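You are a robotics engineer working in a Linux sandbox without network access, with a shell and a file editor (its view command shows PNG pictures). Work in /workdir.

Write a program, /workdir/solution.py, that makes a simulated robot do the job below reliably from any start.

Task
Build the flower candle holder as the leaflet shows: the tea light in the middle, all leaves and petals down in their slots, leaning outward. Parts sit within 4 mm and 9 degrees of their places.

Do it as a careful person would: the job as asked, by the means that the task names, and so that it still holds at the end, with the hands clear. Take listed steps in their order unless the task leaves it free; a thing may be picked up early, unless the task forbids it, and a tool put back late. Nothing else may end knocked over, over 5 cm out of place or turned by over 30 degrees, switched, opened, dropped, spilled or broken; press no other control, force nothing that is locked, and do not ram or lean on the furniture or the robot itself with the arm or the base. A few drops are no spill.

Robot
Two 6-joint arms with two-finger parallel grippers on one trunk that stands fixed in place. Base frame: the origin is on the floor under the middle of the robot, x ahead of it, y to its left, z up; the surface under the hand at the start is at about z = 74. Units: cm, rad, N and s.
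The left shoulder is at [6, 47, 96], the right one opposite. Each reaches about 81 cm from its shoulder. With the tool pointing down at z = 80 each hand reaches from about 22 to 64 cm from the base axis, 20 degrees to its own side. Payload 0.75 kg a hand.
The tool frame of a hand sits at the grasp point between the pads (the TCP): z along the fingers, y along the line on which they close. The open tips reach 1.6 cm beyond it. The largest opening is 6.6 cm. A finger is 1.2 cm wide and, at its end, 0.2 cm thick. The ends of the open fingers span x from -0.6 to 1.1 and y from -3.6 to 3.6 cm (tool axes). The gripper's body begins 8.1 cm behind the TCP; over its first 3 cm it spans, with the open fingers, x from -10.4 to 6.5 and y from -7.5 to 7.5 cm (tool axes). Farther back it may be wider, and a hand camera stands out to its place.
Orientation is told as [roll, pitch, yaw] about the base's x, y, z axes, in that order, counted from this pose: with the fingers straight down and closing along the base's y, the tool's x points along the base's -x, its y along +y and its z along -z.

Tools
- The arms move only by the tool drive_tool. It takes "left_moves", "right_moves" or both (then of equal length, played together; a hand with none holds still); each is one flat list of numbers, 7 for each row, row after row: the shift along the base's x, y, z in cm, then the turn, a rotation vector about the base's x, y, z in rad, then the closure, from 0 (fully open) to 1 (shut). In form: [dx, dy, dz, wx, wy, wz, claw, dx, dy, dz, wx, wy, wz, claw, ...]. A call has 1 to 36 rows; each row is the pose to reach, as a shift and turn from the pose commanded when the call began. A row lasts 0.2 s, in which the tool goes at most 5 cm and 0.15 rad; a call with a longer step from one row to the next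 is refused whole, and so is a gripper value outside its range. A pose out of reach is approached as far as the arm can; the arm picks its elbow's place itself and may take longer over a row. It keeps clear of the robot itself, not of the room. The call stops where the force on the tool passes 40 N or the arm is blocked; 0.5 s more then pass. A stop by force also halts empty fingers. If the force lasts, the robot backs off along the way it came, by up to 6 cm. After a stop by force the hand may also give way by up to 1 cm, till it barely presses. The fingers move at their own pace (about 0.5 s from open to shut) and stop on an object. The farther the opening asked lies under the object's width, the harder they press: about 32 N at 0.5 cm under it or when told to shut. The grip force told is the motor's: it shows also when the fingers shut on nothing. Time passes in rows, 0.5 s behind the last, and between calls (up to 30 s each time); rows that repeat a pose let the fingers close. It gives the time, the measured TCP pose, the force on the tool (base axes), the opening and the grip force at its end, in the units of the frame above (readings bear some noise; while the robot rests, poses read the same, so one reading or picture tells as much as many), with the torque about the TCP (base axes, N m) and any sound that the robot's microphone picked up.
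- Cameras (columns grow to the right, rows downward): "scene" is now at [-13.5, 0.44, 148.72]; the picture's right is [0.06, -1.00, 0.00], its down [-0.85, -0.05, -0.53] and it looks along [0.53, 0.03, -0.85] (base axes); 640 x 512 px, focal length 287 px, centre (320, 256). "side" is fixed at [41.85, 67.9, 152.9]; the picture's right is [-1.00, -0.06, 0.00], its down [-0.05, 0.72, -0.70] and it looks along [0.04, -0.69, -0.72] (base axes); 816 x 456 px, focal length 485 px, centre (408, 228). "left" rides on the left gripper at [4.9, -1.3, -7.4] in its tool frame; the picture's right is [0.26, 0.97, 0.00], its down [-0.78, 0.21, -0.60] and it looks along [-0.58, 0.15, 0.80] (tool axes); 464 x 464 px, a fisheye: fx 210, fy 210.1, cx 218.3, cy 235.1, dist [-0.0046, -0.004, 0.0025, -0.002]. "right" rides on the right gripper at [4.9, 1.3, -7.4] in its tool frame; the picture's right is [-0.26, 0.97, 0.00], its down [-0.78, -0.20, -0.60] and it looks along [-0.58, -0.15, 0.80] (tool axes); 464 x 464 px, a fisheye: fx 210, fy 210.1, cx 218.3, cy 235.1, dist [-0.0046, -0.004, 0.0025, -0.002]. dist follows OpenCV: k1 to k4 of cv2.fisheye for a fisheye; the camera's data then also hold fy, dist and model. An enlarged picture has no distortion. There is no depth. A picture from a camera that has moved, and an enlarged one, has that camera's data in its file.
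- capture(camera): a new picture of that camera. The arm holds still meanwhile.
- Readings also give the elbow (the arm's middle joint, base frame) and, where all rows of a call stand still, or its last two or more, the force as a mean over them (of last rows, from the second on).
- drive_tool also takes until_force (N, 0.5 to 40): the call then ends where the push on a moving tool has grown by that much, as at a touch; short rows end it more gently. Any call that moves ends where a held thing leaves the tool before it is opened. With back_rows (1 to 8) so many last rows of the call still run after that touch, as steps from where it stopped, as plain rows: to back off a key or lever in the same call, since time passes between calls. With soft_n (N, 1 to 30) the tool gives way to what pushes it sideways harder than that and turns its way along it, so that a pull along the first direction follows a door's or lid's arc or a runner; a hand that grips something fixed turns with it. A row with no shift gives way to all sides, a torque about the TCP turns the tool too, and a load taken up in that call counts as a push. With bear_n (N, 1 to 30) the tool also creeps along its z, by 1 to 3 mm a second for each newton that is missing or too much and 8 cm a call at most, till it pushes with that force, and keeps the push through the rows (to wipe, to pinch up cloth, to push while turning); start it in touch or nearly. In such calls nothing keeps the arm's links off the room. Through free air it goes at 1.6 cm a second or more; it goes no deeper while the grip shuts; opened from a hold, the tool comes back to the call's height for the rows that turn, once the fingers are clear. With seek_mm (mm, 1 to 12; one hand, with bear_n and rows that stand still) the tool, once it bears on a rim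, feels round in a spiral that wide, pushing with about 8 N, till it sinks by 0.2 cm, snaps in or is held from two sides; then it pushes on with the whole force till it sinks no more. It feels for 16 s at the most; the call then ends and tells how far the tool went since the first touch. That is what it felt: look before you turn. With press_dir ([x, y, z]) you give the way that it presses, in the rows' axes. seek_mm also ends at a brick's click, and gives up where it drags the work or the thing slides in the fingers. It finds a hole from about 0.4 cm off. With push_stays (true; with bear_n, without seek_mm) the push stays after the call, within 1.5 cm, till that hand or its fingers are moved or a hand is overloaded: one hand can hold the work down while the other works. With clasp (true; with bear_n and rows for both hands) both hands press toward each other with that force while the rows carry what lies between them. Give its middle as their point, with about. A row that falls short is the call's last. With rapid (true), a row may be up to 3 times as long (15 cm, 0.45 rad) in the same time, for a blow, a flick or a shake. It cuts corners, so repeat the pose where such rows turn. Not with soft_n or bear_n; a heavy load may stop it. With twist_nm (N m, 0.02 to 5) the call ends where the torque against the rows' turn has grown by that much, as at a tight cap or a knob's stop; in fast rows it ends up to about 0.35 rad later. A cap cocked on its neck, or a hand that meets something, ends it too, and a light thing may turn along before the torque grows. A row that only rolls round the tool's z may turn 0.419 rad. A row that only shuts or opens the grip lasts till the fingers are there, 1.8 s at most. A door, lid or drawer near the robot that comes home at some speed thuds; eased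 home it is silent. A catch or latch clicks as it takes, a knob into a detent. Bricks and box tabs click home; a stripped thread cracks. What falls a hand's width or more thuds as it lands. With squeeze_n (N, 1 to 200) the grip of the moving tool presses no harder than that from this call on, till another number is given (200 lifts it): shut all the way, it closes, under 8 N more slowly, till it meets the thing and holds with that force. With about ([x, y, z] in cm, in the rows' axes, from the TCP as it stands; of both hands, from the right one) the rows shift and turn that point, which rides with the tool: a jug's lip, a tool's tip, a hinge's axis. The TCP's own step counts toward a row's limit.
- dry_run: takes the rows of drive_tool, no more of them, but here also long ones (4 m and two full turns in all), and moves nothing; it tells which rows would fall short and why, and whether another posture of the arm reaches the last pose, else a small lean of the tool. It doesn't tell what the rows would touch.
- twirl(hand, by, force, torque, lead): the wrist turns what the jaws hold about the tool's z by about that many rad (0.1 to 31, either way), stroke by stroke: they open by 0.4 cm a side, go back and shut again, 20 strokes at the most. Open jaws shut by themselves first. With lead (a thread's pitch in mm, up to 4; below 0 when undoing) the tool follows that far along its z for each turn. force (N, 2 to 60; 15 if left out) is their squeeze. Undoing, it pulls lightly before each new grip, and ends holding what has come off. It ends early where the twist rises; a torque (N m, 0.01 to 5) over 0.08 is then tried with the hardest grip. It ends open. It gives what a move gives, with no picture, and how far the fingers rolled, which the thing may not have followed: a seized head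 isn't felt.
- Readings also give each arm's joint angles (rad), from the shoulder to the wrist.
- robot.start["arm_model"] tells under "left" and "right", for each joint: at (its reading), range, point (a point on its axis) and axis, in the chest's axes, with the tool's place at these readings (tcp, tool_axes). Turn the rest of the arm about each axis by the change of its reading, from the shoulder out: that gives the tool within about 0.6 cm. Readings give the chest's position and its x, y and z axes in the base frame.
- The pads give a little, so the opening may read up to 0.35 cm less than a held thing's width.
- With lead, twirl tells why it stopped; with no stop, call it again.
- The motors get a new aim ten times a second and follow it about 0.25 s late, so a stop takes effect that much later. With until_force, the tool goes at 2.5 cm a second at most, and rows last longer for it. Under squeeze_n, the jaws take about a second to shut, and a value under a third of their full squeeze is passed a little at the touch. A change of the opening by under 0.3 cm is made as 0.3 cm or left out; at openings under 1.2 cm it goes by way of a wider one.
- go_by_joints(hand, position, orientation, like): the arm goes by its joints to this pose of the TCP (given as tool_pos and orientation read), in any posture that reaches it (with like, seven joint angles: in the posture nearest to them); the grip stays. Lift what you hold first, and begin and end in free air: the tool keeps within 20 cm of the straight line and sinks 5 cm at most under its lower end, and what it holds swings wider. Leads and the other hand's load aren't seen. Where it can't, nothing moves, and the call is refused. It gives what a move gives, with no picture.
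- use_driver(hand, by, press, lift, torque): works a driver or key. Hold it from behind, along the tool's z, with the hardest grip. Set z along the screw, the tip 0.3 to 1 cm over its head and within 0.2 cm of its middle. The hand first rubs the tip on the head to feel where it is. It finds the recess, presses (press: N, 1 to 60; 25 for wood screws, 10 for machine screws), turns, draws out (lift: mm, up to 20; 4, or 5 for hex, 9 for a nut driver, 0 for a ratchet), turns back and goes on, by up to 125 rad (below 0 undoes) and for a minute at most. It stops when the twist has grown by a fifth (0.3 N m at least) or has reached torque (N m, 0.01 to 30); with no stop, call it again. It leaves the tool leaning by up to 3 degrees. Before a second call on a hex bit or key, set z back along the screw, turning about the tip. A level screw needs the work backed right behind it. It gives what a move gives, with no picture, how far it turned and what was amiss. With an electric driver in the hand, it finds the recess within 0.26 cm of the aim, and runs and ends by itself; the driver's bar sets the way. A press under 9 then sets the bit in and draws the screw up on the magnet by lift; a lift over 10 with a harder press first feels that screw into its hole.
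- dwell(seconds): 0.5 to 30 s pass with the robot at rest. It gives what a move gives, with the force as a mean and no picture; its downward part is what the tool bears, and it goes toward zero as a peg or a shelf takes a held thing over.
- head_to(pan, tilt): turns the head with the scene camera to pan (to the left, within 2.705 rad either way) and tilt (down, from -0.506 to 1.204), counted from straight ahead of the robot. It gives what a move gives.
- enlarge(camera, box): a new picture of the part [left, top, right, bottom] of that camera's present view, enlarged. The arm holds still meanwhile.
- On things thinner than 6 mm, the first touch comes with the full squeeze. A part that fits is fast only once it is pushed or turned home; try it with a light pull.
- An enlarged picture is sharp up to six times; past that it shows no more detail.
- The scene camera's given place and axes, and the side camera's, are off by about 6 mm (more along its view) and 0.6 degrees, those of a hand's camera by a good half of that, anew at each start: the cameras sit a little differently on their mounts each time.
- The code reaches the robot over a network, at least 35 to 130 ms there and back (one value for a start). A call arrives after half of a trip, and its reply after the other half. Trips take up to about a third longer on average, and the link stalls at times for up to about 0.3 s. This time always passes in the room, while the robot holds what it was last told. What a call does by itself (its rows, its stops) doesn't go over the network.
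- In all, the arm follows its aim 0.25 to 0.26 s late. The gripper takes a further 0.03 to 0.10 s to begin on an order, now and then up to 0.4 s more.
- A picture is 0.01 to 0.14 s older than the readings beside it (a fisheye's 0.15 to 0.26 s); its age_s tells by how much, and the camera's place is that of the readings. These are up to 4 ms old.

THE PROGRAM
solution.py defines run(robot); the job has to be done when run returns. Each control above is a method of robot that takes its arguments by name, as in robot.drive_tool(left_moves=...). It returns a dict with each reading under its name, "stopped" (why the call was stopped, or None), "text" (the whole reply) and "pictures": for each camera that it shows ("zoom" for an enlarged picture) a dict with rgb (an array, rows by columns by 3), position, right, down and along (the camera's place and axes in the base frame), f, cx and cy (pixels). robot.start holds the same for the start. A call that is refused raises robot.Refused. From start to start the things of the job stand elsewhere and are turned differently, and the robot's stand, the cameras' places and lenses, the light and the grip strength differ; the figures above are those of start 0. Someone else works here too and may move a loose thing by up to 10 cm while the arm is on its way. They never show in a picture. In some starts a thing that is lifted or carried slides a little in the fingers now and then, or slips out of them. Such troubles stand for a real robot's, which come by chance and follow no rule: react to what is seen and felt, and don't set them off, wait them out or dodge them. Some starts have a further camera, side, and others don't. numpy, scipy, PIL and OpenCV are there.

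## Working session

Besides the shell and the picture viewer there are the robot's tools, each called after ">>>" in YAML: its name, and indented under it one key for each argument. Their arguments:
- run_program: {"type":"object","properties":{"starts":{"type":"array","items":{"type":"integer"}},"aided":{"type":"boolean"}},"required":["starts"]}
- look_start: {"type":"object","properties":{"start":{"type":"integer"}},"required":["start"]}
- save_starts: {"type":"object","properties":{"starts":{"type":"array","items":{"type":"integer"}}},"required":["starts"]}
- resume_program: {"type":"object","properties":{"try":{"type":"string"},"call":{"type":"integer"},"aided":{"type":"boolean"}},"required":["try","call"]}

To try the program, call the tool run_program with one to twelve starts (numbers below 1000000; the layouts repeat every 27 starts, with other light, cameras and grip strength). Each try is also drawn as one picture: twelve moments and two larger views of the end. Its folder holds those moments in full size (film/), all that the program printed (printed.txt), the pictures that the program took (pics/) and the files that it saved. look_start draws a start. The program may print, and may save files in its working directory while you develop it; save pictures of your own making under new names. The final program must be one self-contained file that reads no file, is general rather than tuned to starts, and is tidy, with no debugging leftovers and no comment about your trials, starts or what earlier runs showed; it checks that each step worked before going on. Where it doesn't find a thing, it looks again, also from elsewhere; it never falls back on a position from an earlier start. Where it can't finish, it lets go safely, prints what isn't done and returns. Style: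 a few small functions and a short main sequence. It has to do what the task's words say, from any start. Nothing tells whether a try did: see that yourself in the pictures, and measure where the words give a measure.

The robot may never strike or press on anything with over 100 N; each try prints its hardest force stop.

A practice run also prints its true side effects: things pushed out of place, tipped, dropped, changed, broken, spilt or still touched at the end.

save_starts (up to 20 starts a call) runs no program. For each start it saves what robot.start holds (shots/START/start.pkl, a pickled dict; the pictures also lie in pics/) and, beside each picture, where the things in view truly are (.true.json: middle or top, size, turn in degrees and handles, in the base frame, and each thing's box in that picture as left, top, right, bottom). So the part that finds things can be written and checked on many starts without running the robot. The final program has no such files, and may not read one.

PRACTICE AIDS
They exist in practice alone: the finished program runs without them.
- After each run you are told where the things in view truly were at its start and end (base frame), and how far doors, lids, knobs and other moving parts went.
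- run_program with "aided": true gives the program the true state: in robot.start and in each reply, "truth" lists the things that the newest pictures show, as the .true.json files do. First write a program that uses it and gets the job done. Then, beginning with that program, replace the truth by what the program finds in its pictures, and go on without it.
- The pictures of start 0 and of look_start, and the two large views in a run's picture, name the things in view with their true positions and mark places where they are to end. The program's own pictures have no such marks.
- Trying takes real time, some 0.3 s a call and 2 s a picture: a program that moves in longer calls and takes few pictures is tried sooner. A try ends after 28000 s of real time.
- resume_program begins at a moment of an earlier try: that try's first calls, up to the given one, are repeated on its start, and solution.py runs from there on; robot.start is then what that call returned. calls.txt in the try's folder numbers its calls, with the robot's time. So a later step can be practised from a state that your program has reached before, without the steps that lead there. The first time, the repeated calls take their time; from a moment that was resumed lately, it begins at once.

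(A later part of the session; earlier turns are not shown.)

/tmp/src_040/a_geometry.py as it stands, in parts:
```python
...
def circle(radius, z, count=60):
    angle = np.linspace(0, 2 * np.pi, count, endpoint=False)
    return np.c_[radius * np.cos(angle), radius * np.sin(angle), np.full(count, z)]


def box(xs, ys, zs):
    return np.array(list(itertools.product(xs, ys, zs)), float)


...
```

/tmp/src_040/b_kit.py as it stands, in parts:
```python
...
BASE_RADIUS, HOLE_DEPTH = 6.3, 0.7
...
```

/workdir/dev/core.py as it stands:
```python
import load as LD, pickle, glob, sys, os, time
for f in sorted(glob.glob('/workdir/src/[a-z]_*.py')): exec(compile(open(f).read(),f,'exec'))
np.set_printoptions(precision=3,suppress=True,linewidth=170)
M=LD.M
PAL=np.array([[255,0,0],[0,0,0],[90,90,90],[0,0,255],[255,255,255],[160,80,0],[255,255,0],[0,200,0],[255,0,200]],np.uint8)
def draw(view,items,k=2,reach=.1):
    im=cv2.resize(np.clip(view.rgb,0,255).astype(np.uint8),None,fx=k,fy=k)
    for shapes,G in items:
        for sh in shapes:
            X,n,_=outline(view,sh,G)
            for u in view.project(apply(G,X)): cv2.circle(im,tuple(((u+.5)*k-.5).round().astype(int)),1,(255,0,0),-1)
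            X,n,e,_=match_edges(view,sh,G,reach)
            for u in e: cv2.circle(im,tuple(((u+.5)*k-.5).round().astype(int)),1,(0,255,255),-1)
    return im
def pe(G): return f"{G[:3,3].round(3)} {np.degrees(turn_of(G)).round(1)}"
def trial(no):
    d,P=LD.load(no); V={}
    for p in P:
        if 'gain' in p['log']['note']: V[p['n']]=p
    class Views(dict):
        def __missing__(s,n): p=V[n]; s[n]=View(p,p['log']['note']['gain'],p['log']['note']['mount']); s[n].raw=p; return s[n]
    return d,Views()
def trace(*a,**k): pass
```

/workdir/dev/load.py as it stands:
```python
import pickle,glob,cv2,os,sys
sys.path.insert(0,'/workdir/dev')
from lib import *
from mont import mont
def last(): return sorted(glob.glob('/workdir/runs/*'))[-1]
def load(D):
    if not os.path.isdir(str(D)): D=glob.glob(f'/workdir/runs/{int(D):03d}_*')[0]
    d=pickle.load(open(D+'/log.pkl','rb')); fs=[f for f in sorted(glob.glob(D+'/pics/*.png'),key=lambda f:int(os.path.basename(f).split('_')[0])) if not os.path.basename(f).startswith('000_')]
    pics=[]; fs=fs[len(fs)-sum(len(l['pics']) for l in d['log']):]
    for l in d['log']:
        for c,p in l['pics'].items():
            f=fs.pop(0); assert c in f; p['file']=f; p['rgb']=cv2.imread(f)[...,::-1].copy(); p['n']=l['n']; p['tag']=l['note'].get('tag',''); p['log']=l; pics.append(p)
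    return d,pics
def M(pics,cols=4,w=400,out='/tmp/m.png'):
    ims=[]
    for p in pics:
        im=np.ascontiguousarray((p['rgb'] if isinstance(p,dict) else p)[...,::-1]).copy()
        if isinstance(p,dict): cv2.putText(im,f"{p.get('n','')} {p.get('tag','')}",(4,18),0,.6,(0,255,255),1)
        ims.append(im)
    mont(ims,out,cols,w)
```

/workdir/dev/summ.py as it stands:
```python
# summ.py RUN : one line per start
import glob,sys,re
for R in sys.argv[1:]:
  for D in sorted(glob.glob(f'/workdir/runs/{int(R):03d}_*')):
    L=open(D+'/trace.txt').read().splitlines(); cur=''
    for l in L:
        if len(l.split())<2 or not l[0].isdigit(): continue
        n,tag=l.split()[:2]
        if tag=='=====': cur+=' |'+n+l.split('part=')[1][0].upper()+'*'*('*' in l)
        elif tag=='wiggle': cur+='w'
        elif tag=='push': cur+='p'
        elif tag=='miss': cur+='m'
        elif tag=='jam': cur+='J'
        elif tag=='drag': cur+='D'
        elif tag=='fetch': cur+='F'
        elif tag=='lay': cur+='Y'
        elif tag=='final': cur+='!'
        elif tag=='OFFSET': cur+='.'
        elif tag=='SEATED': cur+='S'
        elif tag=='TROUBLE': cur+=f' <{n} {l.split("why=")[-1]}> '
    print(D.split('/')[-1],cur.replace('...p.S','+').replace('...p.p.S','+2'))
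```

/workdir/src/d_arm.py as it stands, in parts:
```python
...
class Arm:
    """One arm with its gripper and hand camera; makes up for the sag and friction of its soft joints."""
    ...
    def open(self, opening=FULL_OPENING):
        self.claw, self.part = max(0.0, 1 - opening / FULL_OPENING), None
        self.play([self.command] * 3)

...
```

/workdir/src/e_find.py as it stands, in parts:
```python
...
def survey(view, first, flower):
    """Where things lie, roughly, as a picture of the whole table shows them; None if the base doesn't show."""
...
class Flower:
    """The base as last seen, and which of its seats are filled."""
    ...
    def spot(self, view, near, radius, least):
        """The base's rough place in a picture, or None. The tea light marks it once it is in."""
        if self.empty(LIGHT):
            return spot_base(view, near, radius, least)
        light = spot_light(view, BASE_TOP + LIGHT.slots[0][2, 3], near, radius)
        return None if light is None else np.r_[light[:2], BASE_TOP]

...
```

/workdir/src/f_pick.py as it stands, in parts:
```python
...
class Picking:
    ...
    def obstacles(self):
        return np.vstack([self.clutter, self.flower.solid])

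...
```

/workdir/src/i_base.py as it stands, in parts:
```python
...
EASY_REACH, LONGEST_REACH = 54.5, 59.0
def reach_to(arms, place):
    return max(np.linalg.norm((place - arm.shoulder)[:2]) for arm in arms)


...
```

>>> run_program:
  starts: [16,13,1,4,15,23,8,25]
  aided: true

```text
start 16: the program ran to its end; ended at 455 s after 275 calls; force stops 0; side effects: none; picture: runs/042_start16/film.png
truly, at the start (base frame, cm): flower base middle [54.9, -0.8, 75.2], turned -87.0 degrees; yellow tea light middle [37.1, 10.9, 74.7], turned -79.0 degrees; clay leaf middle [48.0, 39.5, 77.0], turned -125.0 degrees; clay leaf middle [43.4, 33.0, 77.0], turned -125.0 degrees; clay leaf middle [38.7, 26.4, 77.0], turned -125.0 degrees; clay leaf middle [53.0, 31.1, 77.0], turned -125.0 degrees; clay leaf middle [48.4, 24.5, 77.0], turned -125.0 degrees; clay petal middle [43.0, -15.9, 77.8], turned -87.0 degrees; clay petal middle [43.3, -23.9, 77.9], turned -87.0 degrees; clay petal middle [43.7, -31.9, 77.8], turned -87.0 degrees; clay petal middle [52.1, -19.5, 77.8], turned -87.0 degrees; clay petal middle [52.5, -27.5, 77.8], turned -87.0 degrees; leaf stand middle [45.2, 31.7, 74.9], turned -125.0 degrees; petal stand middle [45.7, -23.8, 74.9], turned -87.0 degrees; leaflet middle [76.7, 27.4, 87.3], turned -90.0 degrees
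truly, at the end (base frame, cm): flower base middle [33.6, -1.0, 75.2], turned -94.0 degrees; yellow tea light middle [33.6, -1.0, 76.4], turned 124.0 degrees; clay leaf middle [48.0, 39.5, 77.0], turned -125.0 degrees; clay leaf middle [43.4, 33.0, 77.0], turned -125.0 degrees; clay leaf middle [38.7, 26.4, 77.0], turned -125.0 degrees; clay leaf middle [53.0, 31.1, 77.0], turned -125.0 degrees; clay leaf middle [48.4, 24.5, 77.0], turned -125.0 degrees; clay petal middle [43.0, -15.9, 77.8], turned -87.0 degrees; clay petal middle [43.3, -23.9, 77.9], turned -87.0 degrees; clay petal middle [43.7, -31.9, 77.8], turned -87.0 degrees; clay petal middle [52.1, -19.5, 77.8], turned -87.0 degrees; clay petal middle [52.5, -27.5, 77.8], turned -87.0 degrees; leaf stand middle [45.2, 31.7, 74.9], turned -125.0 degrees; petal stand middle [45.7, -23.8, 74.9], turned -87.0 degrees
70 !! [] stopped in row 4 (left hand): the held thing left the tool; the commanded pose is now the measured one
calls 275 pictures 69 clock [454.4] cpu 16

start 13: the program ran to its end; ended at 132 s after 92 calls; force stops 0; side effects: none; picture: runs/042_start13/film.png
truly, at the start (base frame, cm): flower base middle [47.2, 0.4, 75.2], turned -110.0 degrees; yellow tea light middle [32.7, -0.3, 74.7], turned -81.0 degrees; clay leaf middle [47.9, 38.3, 77.0], turned -106.0 degrees; clay leaf middle [45.7, 30.6, 77.0], turned -106.0 degrees; clay leaf middle [43.6, 22.9, 77.0], turned -106.0 degrees; clay leaf middle [55.5, 32.0, 77.0], turned -106.0 degrees; clay leaf middle [53.3, 24.3, 77.0], turned -106.0 degrees; clay petal middle [41.8, -21.8, 77.8], turned -56.0 degrees; clay petal middle [46.2, -28.4, 77.9], turned -56.0 degrees; clay petal middle [50.7, -35.0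, 77.8], turned -56.0 degrees; clay petal middle [51.5, -20.1, 77.8], turned -56.0 degrees; clay petal middle [55.9, -26.7, 77.8], turned -56.0 degrees; leaf stand middle [47.9, 30.0, 74.9], turned -106.0 degrees; petal stand middle [48.2, -27.1, 74.9], turned -56.0 degrees
truly, at the end (base frame, cm): flower base middle [33.4, -1.2, 75.2], turned -112.0 degrees; yellow tea light middle [33.4, -1.2, 76.4], turned -94.0 degrees; clay leaf middle [47.9, 38.3, 77.0], turned -106.0 degrees; clay leaf middle [45.7, 30.6, 77.0], turned -106.0 degrees; clay leaf middle [43.6, 22.9, 77.0], turned -106.0 degrees; clay leaf middle [55.5, 32.0, 77.0], turned -106.0 degrees; clay leaf middle [53.3, 24.3, 77.0], turned -106.0 degrees; clay petal middle [41.8, -21.8, 77.8], turned -56.0 degrees; clay petal middle [46.2, -28.4, 77.9], turned -56.0 degrees; clay petal middle [50.7, -35.0, 77.8], turned -56.0 degrees; clay petal middle [51.5, -20.1, 77.8], turned -56.0 degrees; clay petal middle [55.9, -26.7, 77.8], turned -56.0 degrees; leaf stand middle [47.9, 30.0, 74.9], turned -106.0 degrees; petal stand middle [48.2, -27.1, 74.9], turned -56.0 degrees
calls 92 pictures 25 clock [132.0] cpu 4

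start 1: the program ran to its end; ended at 225 s after 142 calls; force stops 0; side effects: none; picture: runs/042_start1/film.png
truly, at the start (base frame, cm): flower base middle [52.8, 2.5, 75.2], turned -89.0 degrees; yellow tea light middle [40.3, 4.6, 74.7], turned -90.0 degrees; clay leaf middle [54.3, 33.2, 77.0], turned -81.0 degrees; clay leaf middle [55.5, 25.3, 77.0], turned -81.0 degrees; clay leaf middle [56.7, 17.4, 77.0], turned -81.0 degrees; clay leaf middle [63.8, 30.6, 77.0], turned -81.0 degrees; clay leaf middle [65.0, 22.7, 77.0], turned -81.0 degrees; clay petal middle [45.3, -8.6, 77.8], turned -100.0 degrees; clay petal middle [43.9, -16.5, 77.9], turned -100.0 degrees; clay petal middle [42.5, -24.4, 77.8], turned -100.0 degrees; clay petal middle [53.4, -14.1, 77.8], turned -100.0 degrees; clay petal middle [52.1, -22.0, 77.8], turned -100.0 degrees; leaf stand middle [57.7, 25.6, 74.9], turned -81.0 degrees; petal stand middle [46.2, -16.9, 74.9], turned -100.0 degrees
truly, at the end (base frame, cm): flower base middle [32.5, -0.5, 75.2], turned -87.0 degrees; yellow tea light middle [32.5, -0.5, 76.4], turned 4.0 degrees; clay leaf middle [54.3, 33.2, 77.0], turned -81.0 degrees; clay leaf middle [55.5, 25.3, 77.0], turned -81.0 degrees; clay leaf middle [56.7, 17.4, 77.0], turned -81.0 degrees; clay leaf middle [63.8, 30.6, 77.0], turned -81.0 degrees; clay leaf middle [65.0, 22.7, 77.0], turned -81.0 degrees; clay petal middle [45.3, -8.6, 77.8], turned -100.0 degrees; clay petal middle [43.9, -16.5, 77.9], turned -100.0 degrees; clay petal middle [42.5, -24.4, 77.8], turned -100.0 degrees; clay petal middle [53.4, -14.1, 77.8], turned -100.0 degrees; clay petal middle [52.1, -22.0, 77.8], turned -100.0 degrees; leaf stand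 middle [57.7, 25.6, 74.9], turned -81.0 degrees; petal stand middle [46.2, -16.9, 74.9], turned -100.0 degrees
calls 142 pictures 37 clock [224.5] cpu 7

start 4: the program ran to its end; ended at 196 s after 125 calls; force stops 0; side effects: none; picture: runs/042_start4/film.png
truly, at the start (base frame, cm): flower base middle [54.3, -2.0, 75.2], turned -95.0 degrees; yellow tea light middle [44.5, 9.7, 74.7], turned -121.0 degrees; clay leaf middle [37.5, 34.4, 77.0], turned -79.0 degrees; clay leaf middle [38.9, 26.5, 77.0], turned -79.0 degrees; clay leaf middle [40.4, 18.7, 77.0], turned -79.0 degrees; clay leaf middle [47.0, 32.1, 77.0], turned -79.0 degrees; clay leaf middle [48.5, 24.3, 77.0], turned -79.0 degrees; clay petal middle [49.8, -18.1, 77.8], turned -87.0 degrees; clay petal middle [50.2, -26.1, 77.9], turned -87.0 degrees; clay petal middle [50.5, -34.1, 77.8], turned -87.0 degrees; clay petal middle [59.0, -21.7, 77.8], turned -87.0 degrees; clay petal middle [59.3, -29.7, 77.8], turned -87.0 degrees; leaf stand middle [41.1, 26.9, 74.9], turned -79.0 degrees; petal stand middle [52.5, -26.0, 74.9], turned -87.0 degrees
truly, at the end (base frame, cm): flower base middle [33.5, -0.4, 75.2], turned -95.0 degrees; yellow tea light middle [33.5, -0.4, 76.4], turned -131.0 degrees; clay leaf middle [37.5, 34.4, 77.0], turned -79.0 degrees; clay leaf middle [38.9, 26.5, 77.0], turned -79.0 degrees; clay leaf middle [40.4, 18.7, 77.0], turned -79.0 degrees; clay leaf middle [47.0, 32.1, 77.0], turned -79.0 degrees; clay leaf middle [48.5, 24.3, 77.0], turned -79.0 degrees; clay petal middle [49.8, -18.1, 77.8], turned -87.0 degrees; clay petal middle [50.2, -26.1, 77.9], turned -87.0 degrees; clay petal middle [50.5, -34.1, 77.8], turned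 -87.0 degrees; clay petal middle [59.0, -21.7, 77.8], turned -87.0 degrees; clay petal middle [59.3, -29.7, 77.8], turned -87.0 degrees; leaf stand middle [41.1, 26.9, 74.9], turned -79.0 degrees; petal stand middle [52.5, -26.0, 74.9], turned -87.0 degrees
calls 125 pictures 32 clock [196.2] cpu 6

start 15: the program ran to its end; ended at 468 s after 295 calls; force stops 0; side effects: none; picture: runs/042_start15/film.png
truly, at the start (base frame, cm): flower base middle [52.2, -4.8, 75.2], turned -56.0 degrees; yellow tea light middle [51.3, 9.5, 74.7], turned -76.0 degrees; clay leaf middle [51.8, 35.4, 77.0], turned -94.0 degrees; clay leaf middle [51.3, 27.4, 77.0], turned -94.0 degrees; clay leaf middle [50.8, 19.5, 77.0], turned -94.0 degrees; clay leaf middle [60.6, 30.8, 77.0], turned -94.0 degrees; clay leaf middle [60.0, 22.9, 77.0], turned -94.0 degrees; clay petal middle [49.6, -21.2, 77.8], turned -64.0 degrees; clay petal middle [53.1, -28.4, 77.9], turned -64.0 degrees; clay petal middle [56.6, -35.5, 77.8], turned -64.0 degrees; clay petal middle [59.4, -20.8, 77.8], turned -64.0 degrees; clay petal middle [62.9, -28.0, 77.8], turned -64.0 degrees; leaf stand middle [53.5, 27.3, 74.9], turned -94.0 degrees; petal stand middle [55.2, -27.3, 74.9], turned -64.0 degrees
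truly, at the end (base frame, cm): flower base middle [34.3, -0.2, 75.2], turned -59.0 degrees; yellow tea light middle [34.3, -0.2, 76.4], turned 103.0 degrees; clay leaf middle [51.8, 35.4, 77.0], turned -94.0 degrees; clay leaf middle [51.3, 27.4, 77.0], turned -94.0 degrees; clay leaf middle [50.8, 19.5, 77.0], turned -94.0 degrees; clay leaf middle [60.6, 30.8, 77.0], turned -94.0 degrees; clay leaf middle [60.0, 22.9, 77.0], turned -94.0 degrees; clay petal middle [49.6, -21.2, 77.8], turned -64.0 degrees; clay petal middle [53.1, -28.4, 77.9], turned -64.0 degrees; clay petal middle [56.6, -35.5, 77.8], turned -64.0 degrees; clay petal middle [59.4, -20.8, 77.8], turned -64.0 degrees; clay petal middle [62.9, -28.0, 77.8], turned -64.0 degrees; leaf stand middle [53.5, 27.3, 74.9], turned -94.0 degrees; petal stand middle [55.2, -27.3, 74.9], turned -64.0 degrees
192 !! [] stopped in row 7 (left hand): the held thing left the tool; the commanded pose is now the measured one
calls 295 pictures 89 clock [468.3] cpu 17

start 23: the program ran to its end; ended at 148 s after 96 calls; force stops 0; side effects: none; picture: runs/042_start23/film.png
truly, at the start (base frame, cm): flower base middle [53.2, -0.1, 75.2], turned -43.0 degrees; yellow tea light middle [36.1, -0.9, 74.7], turned -97.0 degrees; clay leaf middle [35.3, 34.9, 77.0], turned -67.0 degrees; clay leaf middle [38.5, 27.6, 77.0], turned -67.0 degrees; clay leaf middle [41.7, 20.2, 77.0], turned -67.0 degrees; clay leaf middle [45.2, 34.8, 77.0], turned -67.0 degrees; clay leaf middle [48.4, 27.5, 77.0], turned -67.0 degrees; clay petal middle [50.7, -18.5, 77.8], turned -88.0 degrees; clay petal middle [51.0, -26.5, 77.9], turned -88.0 degrees; clay petal middle [51.3, -34.5, 77.8],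 turned -88.0 degrees; clay petal middle [59.8, -22.2, 77.8], turned -88.0 degrees; clay petal middle [60.1, -30.2, 77.8], turned -88.0 degrees; leaf stand middle [40.6, 28.5, 74.9], turned -67.0 degrees
truly, at the end (base frame, cm): flower base middle [34.4, 0.5, 75.2], turned -38.0 degrees; yellow tea light middle [34.4, 0.5, 76.4], turned -74.0 degrees; clay leaf middle [35.3, 34.9, 77.0], turned -67.0 degrees; clay leaf middle [38.5, 27.6, 77.0], turned -67.0 degrees; clay leaf middle [41.7, 20.2, 77.0], turned -67.0 degrees; clay leaf middle [45.2, 34.8, 77.0], turned -67.0 degrees; clay leaf middle [48.4, 27.5, 77.0], turned -67.0 degrees; clay petal middle [50.7, -18.5, 77.8], turned -88.0 degrees; clay petal middle [51.0, -26.5, 77.9], turned -88.0 degrees; clay petal middle [51.3, -34.5, 77.8], turned -88.0 degrees; clay petal middle [59.8, -22.2, 77.8], turned -88.0 degrees; clay petal middle [60.1, -30.2, 77.8], turned -88.0 degrees; leaf stand middle [40.6, 28.5, 74.9], turned -67.0 degrees; petal stand middle [53.3, -26.4, 74.9], turned -88.0 degrees
calls 96 pictures 26 clock [147.8] cpu 5

start 8: the program ran to its end; ended at 135 s after 92 calls; force stops 0; side effects: none; picture: runs/042_start8/film.png
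truly, at the start (base frame, cm): flower base middle [46.7, 0.4, 75.2], turned -74.0 degrees; yellow tea light middle [43.7, 12.3, 74.7], turned -91.0 degrees; clay leaf middle [45.6, 36.6, 77.0], turned -96.0 degrees; clay leaf middle [44.8, 28.7, 77.0], turned -96.0 degrees; clay leaf middle [44.0, 20.7, 77.0], turned -96.0 degrees; clay leaf middle [54.2, 31.7, 77.0], turned -96.0 degrees; clay leaf middle [53.4, 23.8, 77.0], turned -96.0 degrees; clay petal middle [49.8, -17.9, 77.8], turned -80.0 degrees; clay petal middle [51.1, -25.8, 77.9], turned -80.0 degrees; clay petal middle [52.5, -33.7, 77.8], turned -80.0 degrees; clay petal middle [59.3, -20.3, 77.8], turned -80.0 degrees; clay petal middle [60.7, -28.2, 77.8], turned -80.0 degrees; leaf stand middle [47.0, 28.4, 74.9], turned -96.0 degrees; petal stand middle [53.5, -25.4, 74.9], turned -80.0 degrees; leaflet middle [79.9, 18.0, 87.3], turned -85.0 degrees
truly, at the end (base frame, cm): flower base middle [34.0, 0.0, 75.2], turned -75.0 degrees; yellow tea light middle [33.9, 0.0, 76.4], turned -93.0 degrees; clay leaf middle [45.6, 36.6, 77.0], turned -96.0 degrees; clay leaf middle [44.8, 28.7, 77.0], turned -96.0 degrees; clay leaf middle [44.0, 20.7, 77.0], turned -96.0 degrees; clay leaf middle [54.2, 31.7, 77.0], turned -96.0 degrees; clay leaf middle [53.4, 23.8, 77.0], turned -96.0 degrees; clay petal middle [49.8, -17.9, 77.8], turned -80.0 degrees; clay petal middle [51.1, -25.8, 77.9], turned -80.0 degrees; clay petal middle [52.5, -33.7, 77.8], turned -80.0 degrees; clay petal middle [59.3, -20.3, 77.8], turned -80.0 degrees; clay petal middle [60.7, -28.2, 77.8], turned -80.0 degrees; leaf stand middle [47.0, 28.4, 74.9], turned -96.0 degrees; petal stand middle [53.5, -25.4, 74.9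], turned -80.0 degrees
calls 92 pictures 25 clock [135.0] cpu 5

start 25: the program ran to its end; ended at 245 s after 159 calls; force stops 0; side effects: none; picture: runs/042_start25/film.png
truly, at the start (base frame, cm): flower base middle [51.6, 1.5, 75.2], turned -97.0 degrees; yellow tea light middle [36.5, 6.9, 74.7], turned -103.0 degrees; clay leaf middle [56.7, 36.9, 77.0], turned -106.0 degrees; clay leaf middle [54.5, 29.2, 77.0], turned -106.0 degrees; clay leaf middle [52.3, 21.5, 77.0], turned -106.0 degrees; clay leaf middle [64.2, 30.6, 77.0], turned -106.0 degrees; clay leaf middle [62.1, 22.9, 77.0], turned -106.0 degrees; clay petal middle [53.6, -18.6, 77.8], turned -70.0 degrees; clay petal middle [56.3, -26.1, 77.9], turned -70.0 degrees; clay petal middle [59.1, -33.6, 77.8], turned -70.0 degrees; clay petal middle [63.4, -19.3, 77.8], turned -70.0 degrees; clay petal middle [66.2, -26.8, 77.8], turned -70.0 degrees; leaf stand middle [56.6, 28.6, 74.9], turned -106.0 degrees
truly, at the end (base frame, cm): flower base middle [33.5, -0.7, 75.2], turned -102.0 degrees; yellow tea light middle [33.4, -0.7, 76.4], turned 23.0 degrees; clay leaf middle [56.7, 36.9, 77.0], turned -106.0 degrees; clay leaf middle [54.5, 29.2, 77.0], turned -106.0 degrees; clay leaf middle [52.3, 21.5, 77.0], turned -106.0 degrees; clay leaf middle [64.2, 30.6, 77.0], turned -106.0 degrees; clay leaf middle [62.1, 22.9, 77.0], turned -106.0 degrees; clay petal middle [53.6, -18.6, 77.8], turned -70.0 degrees; clay petal middle [56.3, -26.1, 77.9], turned -70.0 degrees; clay petal middle [59.1, -33.6, 77.8], turned -70.0 degrees; clay petal middle [63.4, -19.3, 77.8], turned -70.0 degrees; clay petal middle [66.2, -26.8, 77.8], turned -70.0 degrees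; leaf stand middle [56.6, 28.6, 74.9], turned -106.0 degrees; petal stand middle [58.6, -25.3, 74.9], turned -70.0 degrees
calls 159 pictures 44 clock [245.0] cpu 8
```

```bash
cd /workdir; python dev/summ.py 42; grep -v "  flower\|  down\|dragging\|loose" runs/042_start16/trace.txt | grep -v "track" | cut -c1-150 | head -75
```

```text
042_start1  |20T*Y |58T*...m..w.p.SDS <138 enough> 
042_start13  |20T*+DS <88 enough> 
042_start15  |20T*.. <41 left arm cannot reach [51.6 -4.3 78.4]> ...w.m <64 left arm cannot reach [52.4 -4.4 79.9]> Y |92T* <103 the fingers have missed the tea light>  |113T*...m..w.m <153 left arm cannot reach [52.2 -4.2 79.9]> Y |181T* <192 left arm stopped: stopped in row 7 (left hand): the held thing left the tool; the commande>  |203T*...m..w.m..p.SDS <291 enough> 
042_start16  |20T*Y |59T* <70 left arm stopped: stopped in row 4 (left hand): the held thing left the tool; the commande>  |81T*Y |117T*...w.m <148 left arm cannot reach [55.2 -0.  80.1]> Y |177T* <184 the tea light is not where it was>  |194T*...w.p.SDS <271 enough> 
042_start23  |20T*...w.p.SDS <92 enough> 
042_start25  |20T*...w.m <51 left arm cannot reach [51.9  1.6 79.8]> Y |81T*...w.p.SDS <155 enough> 
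042_start4  |20T*+ <72 the fingers have missed the tea light>  <84 left arm cannot reach [53.6 -2.2 78.3]> DS <121 enough> 
042_start8  |20T*+DS <88 enough> 
16 survey  base=[54.25 -0.5  76.4 ] stock=[0, 5, 5] strays=[[[37.0, 11.0]], 0, 0]
20 lying [36.91 11.05 75.98] [-1.   2.3 20. ] share=1.00 tilt=2.51 roll=-0.59 low=74.25
20 =====  part=tea light* cost=5.46 number=0 ready=True hand=left
25 plan  cost=5.38 hand=left width=3.80 lean=29.35 slope=34.30 roll=-15.80 flip=False crowd=0
33 grip [-0.21 -0.03 -0.01] [ 0.1 -0.5  0.6]
34 shut  width=3.67
34 out  shift=[0. 0. 0.] cost=0.00 straight=0.00
35 lay [31. 44. 74.] [  0.   0. 105.] lean=29.62 steps=1 first=29.62 last=29.62 rest=0
47 snap 
47   laid  z=-0.11 snap=None
55 survey  base=[54.25 -0.5  76.4 ] stock=[0, 5, 5] strays=[[[32.0, 44.0]], 0, 0]
59 lying [31.71 43.63 75.91] [   0.5   -3.4 -140. ] share=1.00 tilt=2.63 roll=2.57 low=74.17
59 =====  part=tea light* cost=8.99 number=0 ready=True hand=left
64 plan  cost=8.74 hand=left width=3.80 lean=24.24 slope=43.36 roll=-35.41 flip=False crowd=0
68 grip [-0.03  0.01 -0.1 ] [ 0.2 -0.2 -0.2]
69 shut  width=3.67
69 out  shift=[0. 0. 0.] cost=0.00 straight=0.00
70 TROUBLE  why=left arm stopped: stopped in row 4 (left hand): the held thing left the tool; the commande
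77 survey  base=[54.25 -0.5  76.4 ] stock=[0, 5, 5] strays=[[[33.0, 42.0]], 0, 0]
81 lying [32.43 41.83 76.  ] [ -1.8   4.8 139.9] share=1.00 tilt=3.96 roll=2.99 low=74.22
81 =====  part=tea light* cost=5.57 number=0 ready=True hand=left
86 plan  cost=5.56 hand=left width=3.80 lean=17.99 slope=34.30 roll=-28.14 flip=False crowd=0
92 grip [0.04 0.1  0.02] [-0.2  0.2  0. ]
93 shut  width=3.71
93 out  shift=[0. 0. 0.] cost=0.00 straight=0.00
94 lay [31. 12. 74.] [  -0.   -0. -120.] lean=17.90 steps=1 first=17.90 last=17.90 rest=0
105 snap 
105   laid  z=0.52 snap=None
113 survey  base=[54.25 -0.5  76.4 ] stock=[0, 5, 5] strays=[[[31.0, 12.0]], 0, 0]
117 lying [30.8  12.16 75.93] [  -4.    -0.8 -140. ] share=1.00 tilt=3.17 roll=-0.46 low=74.18
117 =====  part=tea light* cost=5.37 number=0 ready=True hand=left
122 plan  cost=5.37 hand=left width=3.80 lean=24.66 slope=34.68 roll=-22.65 flip=False crowd=0
128 grip [-0.01  0.02 -0.02] [ 0.1 -0.  -0. ]
129 shut  width=3.71
129 out  shift=[0. 0. 0.] cost=0.00 straight=0.00
134   held  share=0.99 tries=1 rel=[ 0.09 -0.11  0.02] [-0.3  0.5 -0. ]
134 base [54.95 -0.51 76.6 ] [-2.2  2.8  5.2] share=0.91 moved=[ 0.7  -0.01  0.2 ] yaw=2.00
137   held  share=0.99 tries=1 rel=[ 0.03 -0.01 -0.03] [-0.2  0.1 -0.1]
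137 OFFSET [-0.2  -0.05  2.07] [ 0.   0.3 -0.4] end=[-0.21 -0.05  0.42]
140   held  share=0.99 tries=1 rel=[ 0.02 -0.06  0.02] [-0.1  0.  -0. ]
140 OFFSET [0.04 0.02 1.39] [0.2 0.2 0.1] end=[ 0.03  0.03 -0.26]
143   held  share=0.99 tries=1 rel=[-0.05  0.03 -0.12] [0.1 0.4 0. ]
143 OFFSET [ 0.11 -0.09  0.67] [-0.3 -0.3  0.1] end=[ 0.12 -0.1  -0.98]
143 wiggle 
147   held  share=0.57 tries=5 rel=[ 0.11 -0.09  0.23] [-10.4 -12.5   0.1]
147 OFFSET [-0.09  0.07  0.45] [-13.6 -13.8  -0.1] end=[ 0.3  -0.31 -1.1 ]
147 miss 
148 TROUBLE  why=left arm cannot reach [55.2 -0.  80.1]
154 survey  base=[54.5 -0.5 76.4] stock=[0, 5, 5] strays=[0, 0, 0]
154 lay [31. 12. 74.] [ 0.  0. 30.] lean=9.97 steps=1 first=9.97 last=9.97 rest=0
165 snap 
165   laid  z=0.18 snap=None
173 survey  base=[54.5 -0.5 76.4] stock=[0, 5, 5] strays=[[[31.0, 12.0]], 0, 0]
177 lying [31.16 11.32 75.97] [ -2.3   0.9 -80. ] share=1.00 tilt=2.22 roll=-2.10 low=74.25
177 =====  part=tea light* cost=6.21 number=0 ready=True hand=left
182 plan  cost=6.11 hand=left width=3.80 lean=29.35 slope=34.28 roll=-15.80 flip=False crowd=0
184 TROUBLE  why=the tea light is not where it was
190 survey  base=[54.5  -0.75 76.4 ] stock=[0, 5, 5] strays=[[[27.0, 19.0]], 0, 0]
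194 lying [26.98 18.98 75.89] [-0.1  3.4 80. ] share=1.00 tilt=3.12 roll=1.93 low=74.14
194 =====  part=tea light* cost=6.03 number=0 ready=True hand=left
199 plan  cost=6.29 hand=left width=3.80 lean=0.00 slope=34.80 roll=-33.00 flip=False crowd=0.03
205 grip [-0.01  0.12  0.05] [-0.1 -0.   0.4]
206 shut  width=3.71
206 out  shift=[0. 0. 0.] cost=0.00 straight=0.00
211   held  share=0.99 tries=1 rel=[ 0.07 -0.02  0.  ] [-0.3 -0.4  0.1]
211 base [55.14 -0.76 76.74] [-2.3  2.7  5.3] share=0.83 moved=[-0.88 -1.82  0.33] yaw=-2.00
214   held  share=1.00 tries=1 rel=[ 0.01 -0.02  0.01] [0.  0.1 0.1]
214 OFFSET [-0.05 -0.08  2.7 ] [-0.1 -0.1  0.2] end=[-0.05 -0.08  1.05]
217   held  share=1.00 tries=1 rel=[-0.02  0.01 -0.06] [0.1 0.1 0.1]
217 OFFSET [-0.07  0.04  1.21] [ 0.1 -0.2  0.3] end=[-0.07  0.04 -0.44]
220   held  share=1.00 tries=1 rel=[-0.01  0.03 -0.05] [0.5 0.2 0.1]
220 OFFSET [-0.02  0.04  0.66] [-0.1  0.3  0.1] end=[-0.03  0.04 -0.99]
220 wiggle 
224   held  share=0.99 tries=1 rel=[-0.02 -0.05  0.11] [-3.6  0.6  0.1]
224 OFFSET [0.02 0.25 0.09] [-4.2  1.1  0.4] end=[-0.01  0.13 -1.56]
```

```bash
cd /workdir; grep -v "  flower\|  down\|dragging\|loose" runs/042_start15/trace.txt | grep -v "track" | cut -c1-150 | head -70
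```

```text
16 survey  base=[50.75 -3.5  76.4 ] stock=[0, 5, 5] strays=[[[50.0, 11.0]], 0, 0]
20 lying [51.02  9.98 76.09] [-0.8  0.6 20. ] share=1.00 tilt=1.03 roll=-0.69 low=74.41
20 =====  part=tea light* cost=6.76 number=0 ready=True hand=left
25 plan  cost=6.77 hand=left width=3.80 lean=32.18 slope=35.81 roll=17.09 flip=False crowd=0
29 grip [ 0.11  0.06 -0.1 ] [ 0.1 -0.1 -0.2]
30 shut  width=3.68
30 out  shift=[0. 0. 0.] cost=0.00 straight=0.00
35   held  share=0.97 tries=1 rel=[-0.02 -0.04 -0.01] [-0.1  0.5 -0. ]
35 base [52.34 -4.58 76.33] [ 0.4  1.1 34.3] share=0.90 moved=[ 0.05 -0.19 -0.14] yaw=32.00
38   held  share=0.97 tries=1 rel=[ 0.03  0.08 -0.06] [ 0.1 -0.4 -0.1]
38 OFFSET [0.03 0.01 2.31] [-0.2  0.1 -0.6] end=[0.03 0.01 0.66]
41   held  share=0.97 tries=1 rel=[ 0.04 -0.03 -0.16] [-0.3  0.   0.1]
41 OFFSET [ 0.04 -0.04  1.33] [ 0.   0.2 -0.2] end=[ 0.03 -0.04 -0.32]
41 TROUBLE  why=left arm cannot reach [51.6 -4.3 78.4]
47 survey  base=[50.75 -3.5  76.4 ] stock=[0, 5, 5] strays=[0, 0, 0]
50   held  share=0.98 tries=1 rel=[-0.03  0.02  0.12] [0.1 0.3 0. ]
50 base [52.34 -4.54 76.35] [ 0.5  1.1 34.3] share=0.92 moved=[-0.06  0.01  0.21] yaw=0.00
53   held  share=0.98 tries=1 rel=[ 0.06 -0.    0.01] [-0.3  0.   0.1]
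53 OFFSET [0.05 0.18 2.24] [-0.  -0.3 -0.4] end=[0.06 0.18 0.59]
56   held  share=0.97 tries=1 rel=[ 0.05  0.01 -0.06] [-0.2  0.2 -0. ]
56 OFFSET [-0.1  -0.01  1.15] [-0.1  0.2 -0.5] end=[-0.11 -0.02 -0.5 ]
59   held  share=0.95 tries=1 rel=[ 0.02  0.04 -0.07] [-0.2  0.1  0. ]
59 OFFSET [ 0.02 -0.02  0.72] [ 0.5 -0.4  0.2] end=[ 0.03 -0.01 -0.93]
59 wiggle 
63   held  share=0.75 tries=5 rel=[0.31 0.21 0.13] [  7.5 -21.6   2.1]
63 OFFSET [0.07 0.01 0.53] [ 11.4 -20.2   3.1] end=[ 0.63  0.34 -0.99]
63 miss 
64 TROUBLE  why=left arm cannot reach [52.4 -4.4 79.9]
70 survey  base=[50.75 -3.75 76.4 ] stock=[0, 5, 5] strays=[0, 0, 0]
70 lay [37. 44. 74.] [ 0.  0. 75.] lean=11.82 steps=1 first=11.82 last=11.82 rest=0
80 snap 
80   laid  z=0.15 snap=None
88 survey  base=[50.75 -3.75 76.4 ] stock=[0, 5, 5] strays=[[[36.0, 44.0]], 0, 0]
92 lying [36.54 44.05 76.03] [   0.9   -2.1 -180. ] share=1.00 tilt=1.46 roll=1.33 low=74.33
92 =====  part=tea light* cost=7.60 number=0 ready=True hand=left
97 plan  cost=7.60 hand=left width=3.80 lean=29.80 slope=39.63 roll=-26.42 flip=False crowd=0
101 grip [ 0.08  0.07 -0.13] [-0.1 -0.1 -0.2]
102 shut  width=0.00
103 TROUBLE  why=the fingers have missed the tea light
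109 survey  base=[50.75 -3.75 76.4 ] stock=[0, 5, 5] strays=[[[37.0, 44.0]], 0, 0]
113 lying [37.95 42.43 76.05] [  -2.2   -1.4 -100. ] share=1.00 tilt=2.32 roll=-0.32 low=74.33
113 =====  part=tea light* cost=7.56 number=0 ready=True hand=left
118 plan  cost=7.59 hand=left width=3.80 lean=35.04 slope=38.89 roll=18.34 flip=False crowd=0
126 grip [-0.04 -0.04  0.07] [ 0.2 -0.  -0. ]
127 shut  width=3.68
127 out  shift=[0. 0. 0.] cost=0.00 straight=0.00
132   held  share=0.94 tries=1 rel=[0.29 0.03 0.13] [-0.5 -0.7  0.1]
132 base [52.53 -4.78 76.35] [ 0.4  1.1 34. ] share=0.98 moved=[-0.1  -0.02 -0.02] yaw=0.00
135   held  share=0.97 tries=1 rel=[ 0.06  0.   -0.05] [-0.2 -0.1 -0. ]
135 OFFSET [0.05 0.2  2.17] [ 0.2 -0.4  0. ] end=[0.06 0.21 0.52]
138   held  share=0.98 tries=1 rel=[-0.04  0.02  0.02] [-0.1  0.4 -0.1]
138 OFFSET [0.03 0.07 1.6 ] [ 0.  -0.2  0.3] end=[ 0.03  0.08 -0.05]
141   held  share=0.97 tries=1 rel=[ 0.06  0.01 -0.04] [ 0.1 -0.2  0. ]
141 OFFSET [0.2  0.11 0.67] [ 0.5 -0.8  0.2] end=[ 0.22  0.12 -0.98]
141 miss 
145   held  share=0.97 tries=1 rel=[ 0.    0.01 -0.04] [-0.1 -0.   0.1]
145 OFFSET [-0.11 -0.04  1.41] [ 0.4 -0.3  0.2] end=[-0.11 -0.03 -0.24]
148   held  share=0.97 tries=1 rel=[ 0.08  0.02 -0.05] [ 0.3 -0.7  0.1]
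148 OFFSET [ 0.08 -0.02  0.65] [ 0.5 -1.3  0. ] end=[ 0.12 -0.01 -1.  ]
148 wiggle 
152   held  share=0.88 tries=3 rel=[0.26 0.14 0.12] [  8.2 -18.    1.1]
152 OFFSET [0.11 0.04 0.54] [ 10.9 -19.1   1.4] end=[ 0.64  0.36 -0.99]
152 miss 
153 TROUBLE  why=left arm cannot reach [52.2 -4.2 79.9]
159 survey  base=[50.75 -3.75 76.4 ] stock=[0, 5, 5] strays=[0, 0, 0]
159 lay [31. 24. 74.] [ 0.  0. 45.] lean=14.02 steps=1 first=14.02 last=14.02 rest=0
169 snap 
169   laid  z=0.15 snap=None
177 survey  base=[51.  -4.  76.4] stock=[0, 5, 5] strays=[[[30.0, 25.0]], 0, 0]
181 lying [30.99 23.94 75.81] [  0.3   0.9 -20. ] share=1.00 tilt=0.94 roll=0.17 low=74.13
```

```bash
cd /workdir/dev; cat > _r2.py <<'EOF'
from core import *
class R: pass
d=pickle.load(open('/workdir/shots/0/start.pkl','rb')); r=R(); r.start=d
arms=[Arm(r,'left'),Arm(r,'right')]
seen={}
for D in sorted(glob.glob('/workdir/runs/0[34]*'),reverse=True):
    s=int(D.split('start')[1])
    if s in seen or D.split('/')[-1][:3] in('035','036','037','040','030'): continue
    d,V=trial(D); N=[x for x in d['notes'] if x['tag']=='survey']
    if N: seen[s]=V[N[0]['view']]
S={}
for s in sorted(seen):
    sc=survey(seen[s],seen[s],Flower()); S[s]=sc._asdict()
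pickle.dump(S,open('/tmp/scenes.pkl','wb')); print(sorted(S))
EOF
python _r2.py; cat > _r3.py <<'EOF'
from core import *
class R: pass
d=pickle.load(open('/workdir/shots/0/start.pkl','rb')); r=R(); r.start=d
arms=[Arm(r,'left'),Arm(r,'right')]
def ws(base,obstacles):
    tree=KDTree(obstacles[:,:2])
    def cost(spot):
        gaps=tree.query(np.linspace(base[:2],spot[:2],12))[0]-BASE_RADIUS
        return (max(0,reach_to(arms,spot)-EASY_REACH)+0.1*np.linalg.norm(spot-base)+10*max(0,min(gaps[0],0.5)-gaps.min())+0.7*max(0,5-gaps[-1]))
    b=min(box(np.arange(30,56),np.arange(-12,13),base[2:]),key=cost); g=tree.query(np.linspace(base[:2],b[:2],12))[0]-BASE_RADIUS
    return b,cost(base)-cost(b),g.min(),g[-1]
for s,sc in pickle.load(open('/tmp/scenes.pkl','rb')).items():
    l=sc['strays']['tea light'][0]; ob=np.vstack([sc['clutter'],l+circle(2.5,0,8)])
    b,gain,g0,g1=ws(sc['base'],ob)
    print(s,sc['base'][:2],l[:2].round(),'->',b[:2],f'gain {gain:.1f} gaps {g0:.1f} {g1:.1f} reach',[round(float(np.linalg.norm((b-a.shoulder)[:2]))) for a in arms],'carry',round(float(np.linalg.norm((b-l)[:2]))),ws(sc['base'],sc['clutter'])[0][:2])
EOF
python _r3.py
```

```text
[1, 2, 3, 4, 6, 8, 9, 10, 11, 12, 13, 14, 15, 16, 17, 18, 19, 20, 21, 22, 23, 25]
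1 [52.75  2.75] [41.  5.] -> [49.  0.] gain 1.9 gaps 0.5 0.5 reach [64, 64] carry 10 [32.  0.]
2 [48.25 -3.75] [52. 13.] -> [33.  0.] gain 10.0 gaps 6.4 9.2 reach [54, 54] carry 22 [33.  0.]
3 [50.25  0.25] [40. 15.] -> [33.  0.] gain 8.5 gaps 6.6 8.5 reach [54, 54] carry 17 [33.  0.]
4 [53.25 -2.  ] [44. 10.] -> [33.  0.] gain 11.5 gaps 2.0 5.8 reach [54, 54] carry 15 [33.  0.]
6 [48.25 -0.25] [49. 12.] -> [33.  0.] gain 8.3 gaps 3.6 9.2 reach [54, 54] carry 20 [33.  0.]
8 [45.  1.] [43. 13.] -> [33.  0.] gain 7.2 gaps 3.4 7.3 reach [54, 54] carry 16 [33.  0.]
9 [48.75 -3.75] [51.  8.] -> [33.  0.] gain 11.2 gaps 3.6 9.2 reach [54, 54] carry 20 [33.  0.]
10 [46.75 -1.75] [46. 14.] -> [33.  0.] gain 7.7 gaps 6.4 9.2 reach [54, 54] carry 19 [33.  0.]
11 [47.75 -1.  ] [43. 10.] -> [33.  0.] gain 8.8 gaps 2.3 5.5 reach [54, 54] carry 14 [33.  0.]
12 [47.5 -0.5] [47. 14.] -> [33.  0.] gain 7.1 gaps 5.9 9.2 reach [54, 54] carry 20 [33.  0.]
13 [46.5  1. ] [32.  0.] -> [46.  0.] gain 0.8 gaps 4.7 4.7 reach [62, 62] carry 14 [33.  0.]
14 [53.5  -0.25] [36.  6.] -> [48.  0.] gain 3.1 gaps 4.6 4.6 reach [63, 63] carry 13 [30.  2.]
15 [50.75 -3.5 ] [50. 11.] -> [33.  0.] gain 11.2 gaps 5.1 9.2 reach [54, 54] carry 20 [33.  0.]
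16 [54.25 -0.5 ] [37. 11.] -> [31. -1.] gain 10.9 gaps 3.3 5.0 reach [54, 52] carry 14 [33.  0.]
17 [53.25  1.5 ] [40. 10.] -> [31. -1.] gain 11.0 gaps 0.9 5.4 reach [54, 52] carry 14 [33.  0.]
18 [52.5 -3.5] [50. 13.] -> [33.  0.] gain 12.2 gaps 6.9 9.2 reach [54, 54] carry 21 [33.  0.]
19 [47.   -3.25] [33. -0.] -> [46.  0.] gain 2.2 gaps 4.2 4.2 reach [62, 62] carry 13 [33.  0.]
20 [46.25 -0.75] [44. 18.] -> [33.  0.] gain 6.6 gaps 9.2 9.2 reach [54, 54] carry 21 [33.  0.]
21 [47.25 -1.75] [47. 11.] -> [33.  0.] gain 8.6 gaps 3.9 8.8 reach [54, 54] carry 18 [33.  0.]
22 [50.5  -2.75] [34.  1.] -> [47.  0.] gain 3.4 gaps 4.2 4.2 reach [62, 62] carry 13 [33.  0.]
23 [53.5  -0.25] [37. -1.] -> [50.  0.] gain 2.0 gaps 4.7 4.7 reach [64, 64] carry 13 [33.  0.]
25 [49.5   1.25] [35.  7.] -> [30. -5.] gain 5.1 gaps 0.7 4.2 reach [57, 48] carry 13 [33.  0.]
```

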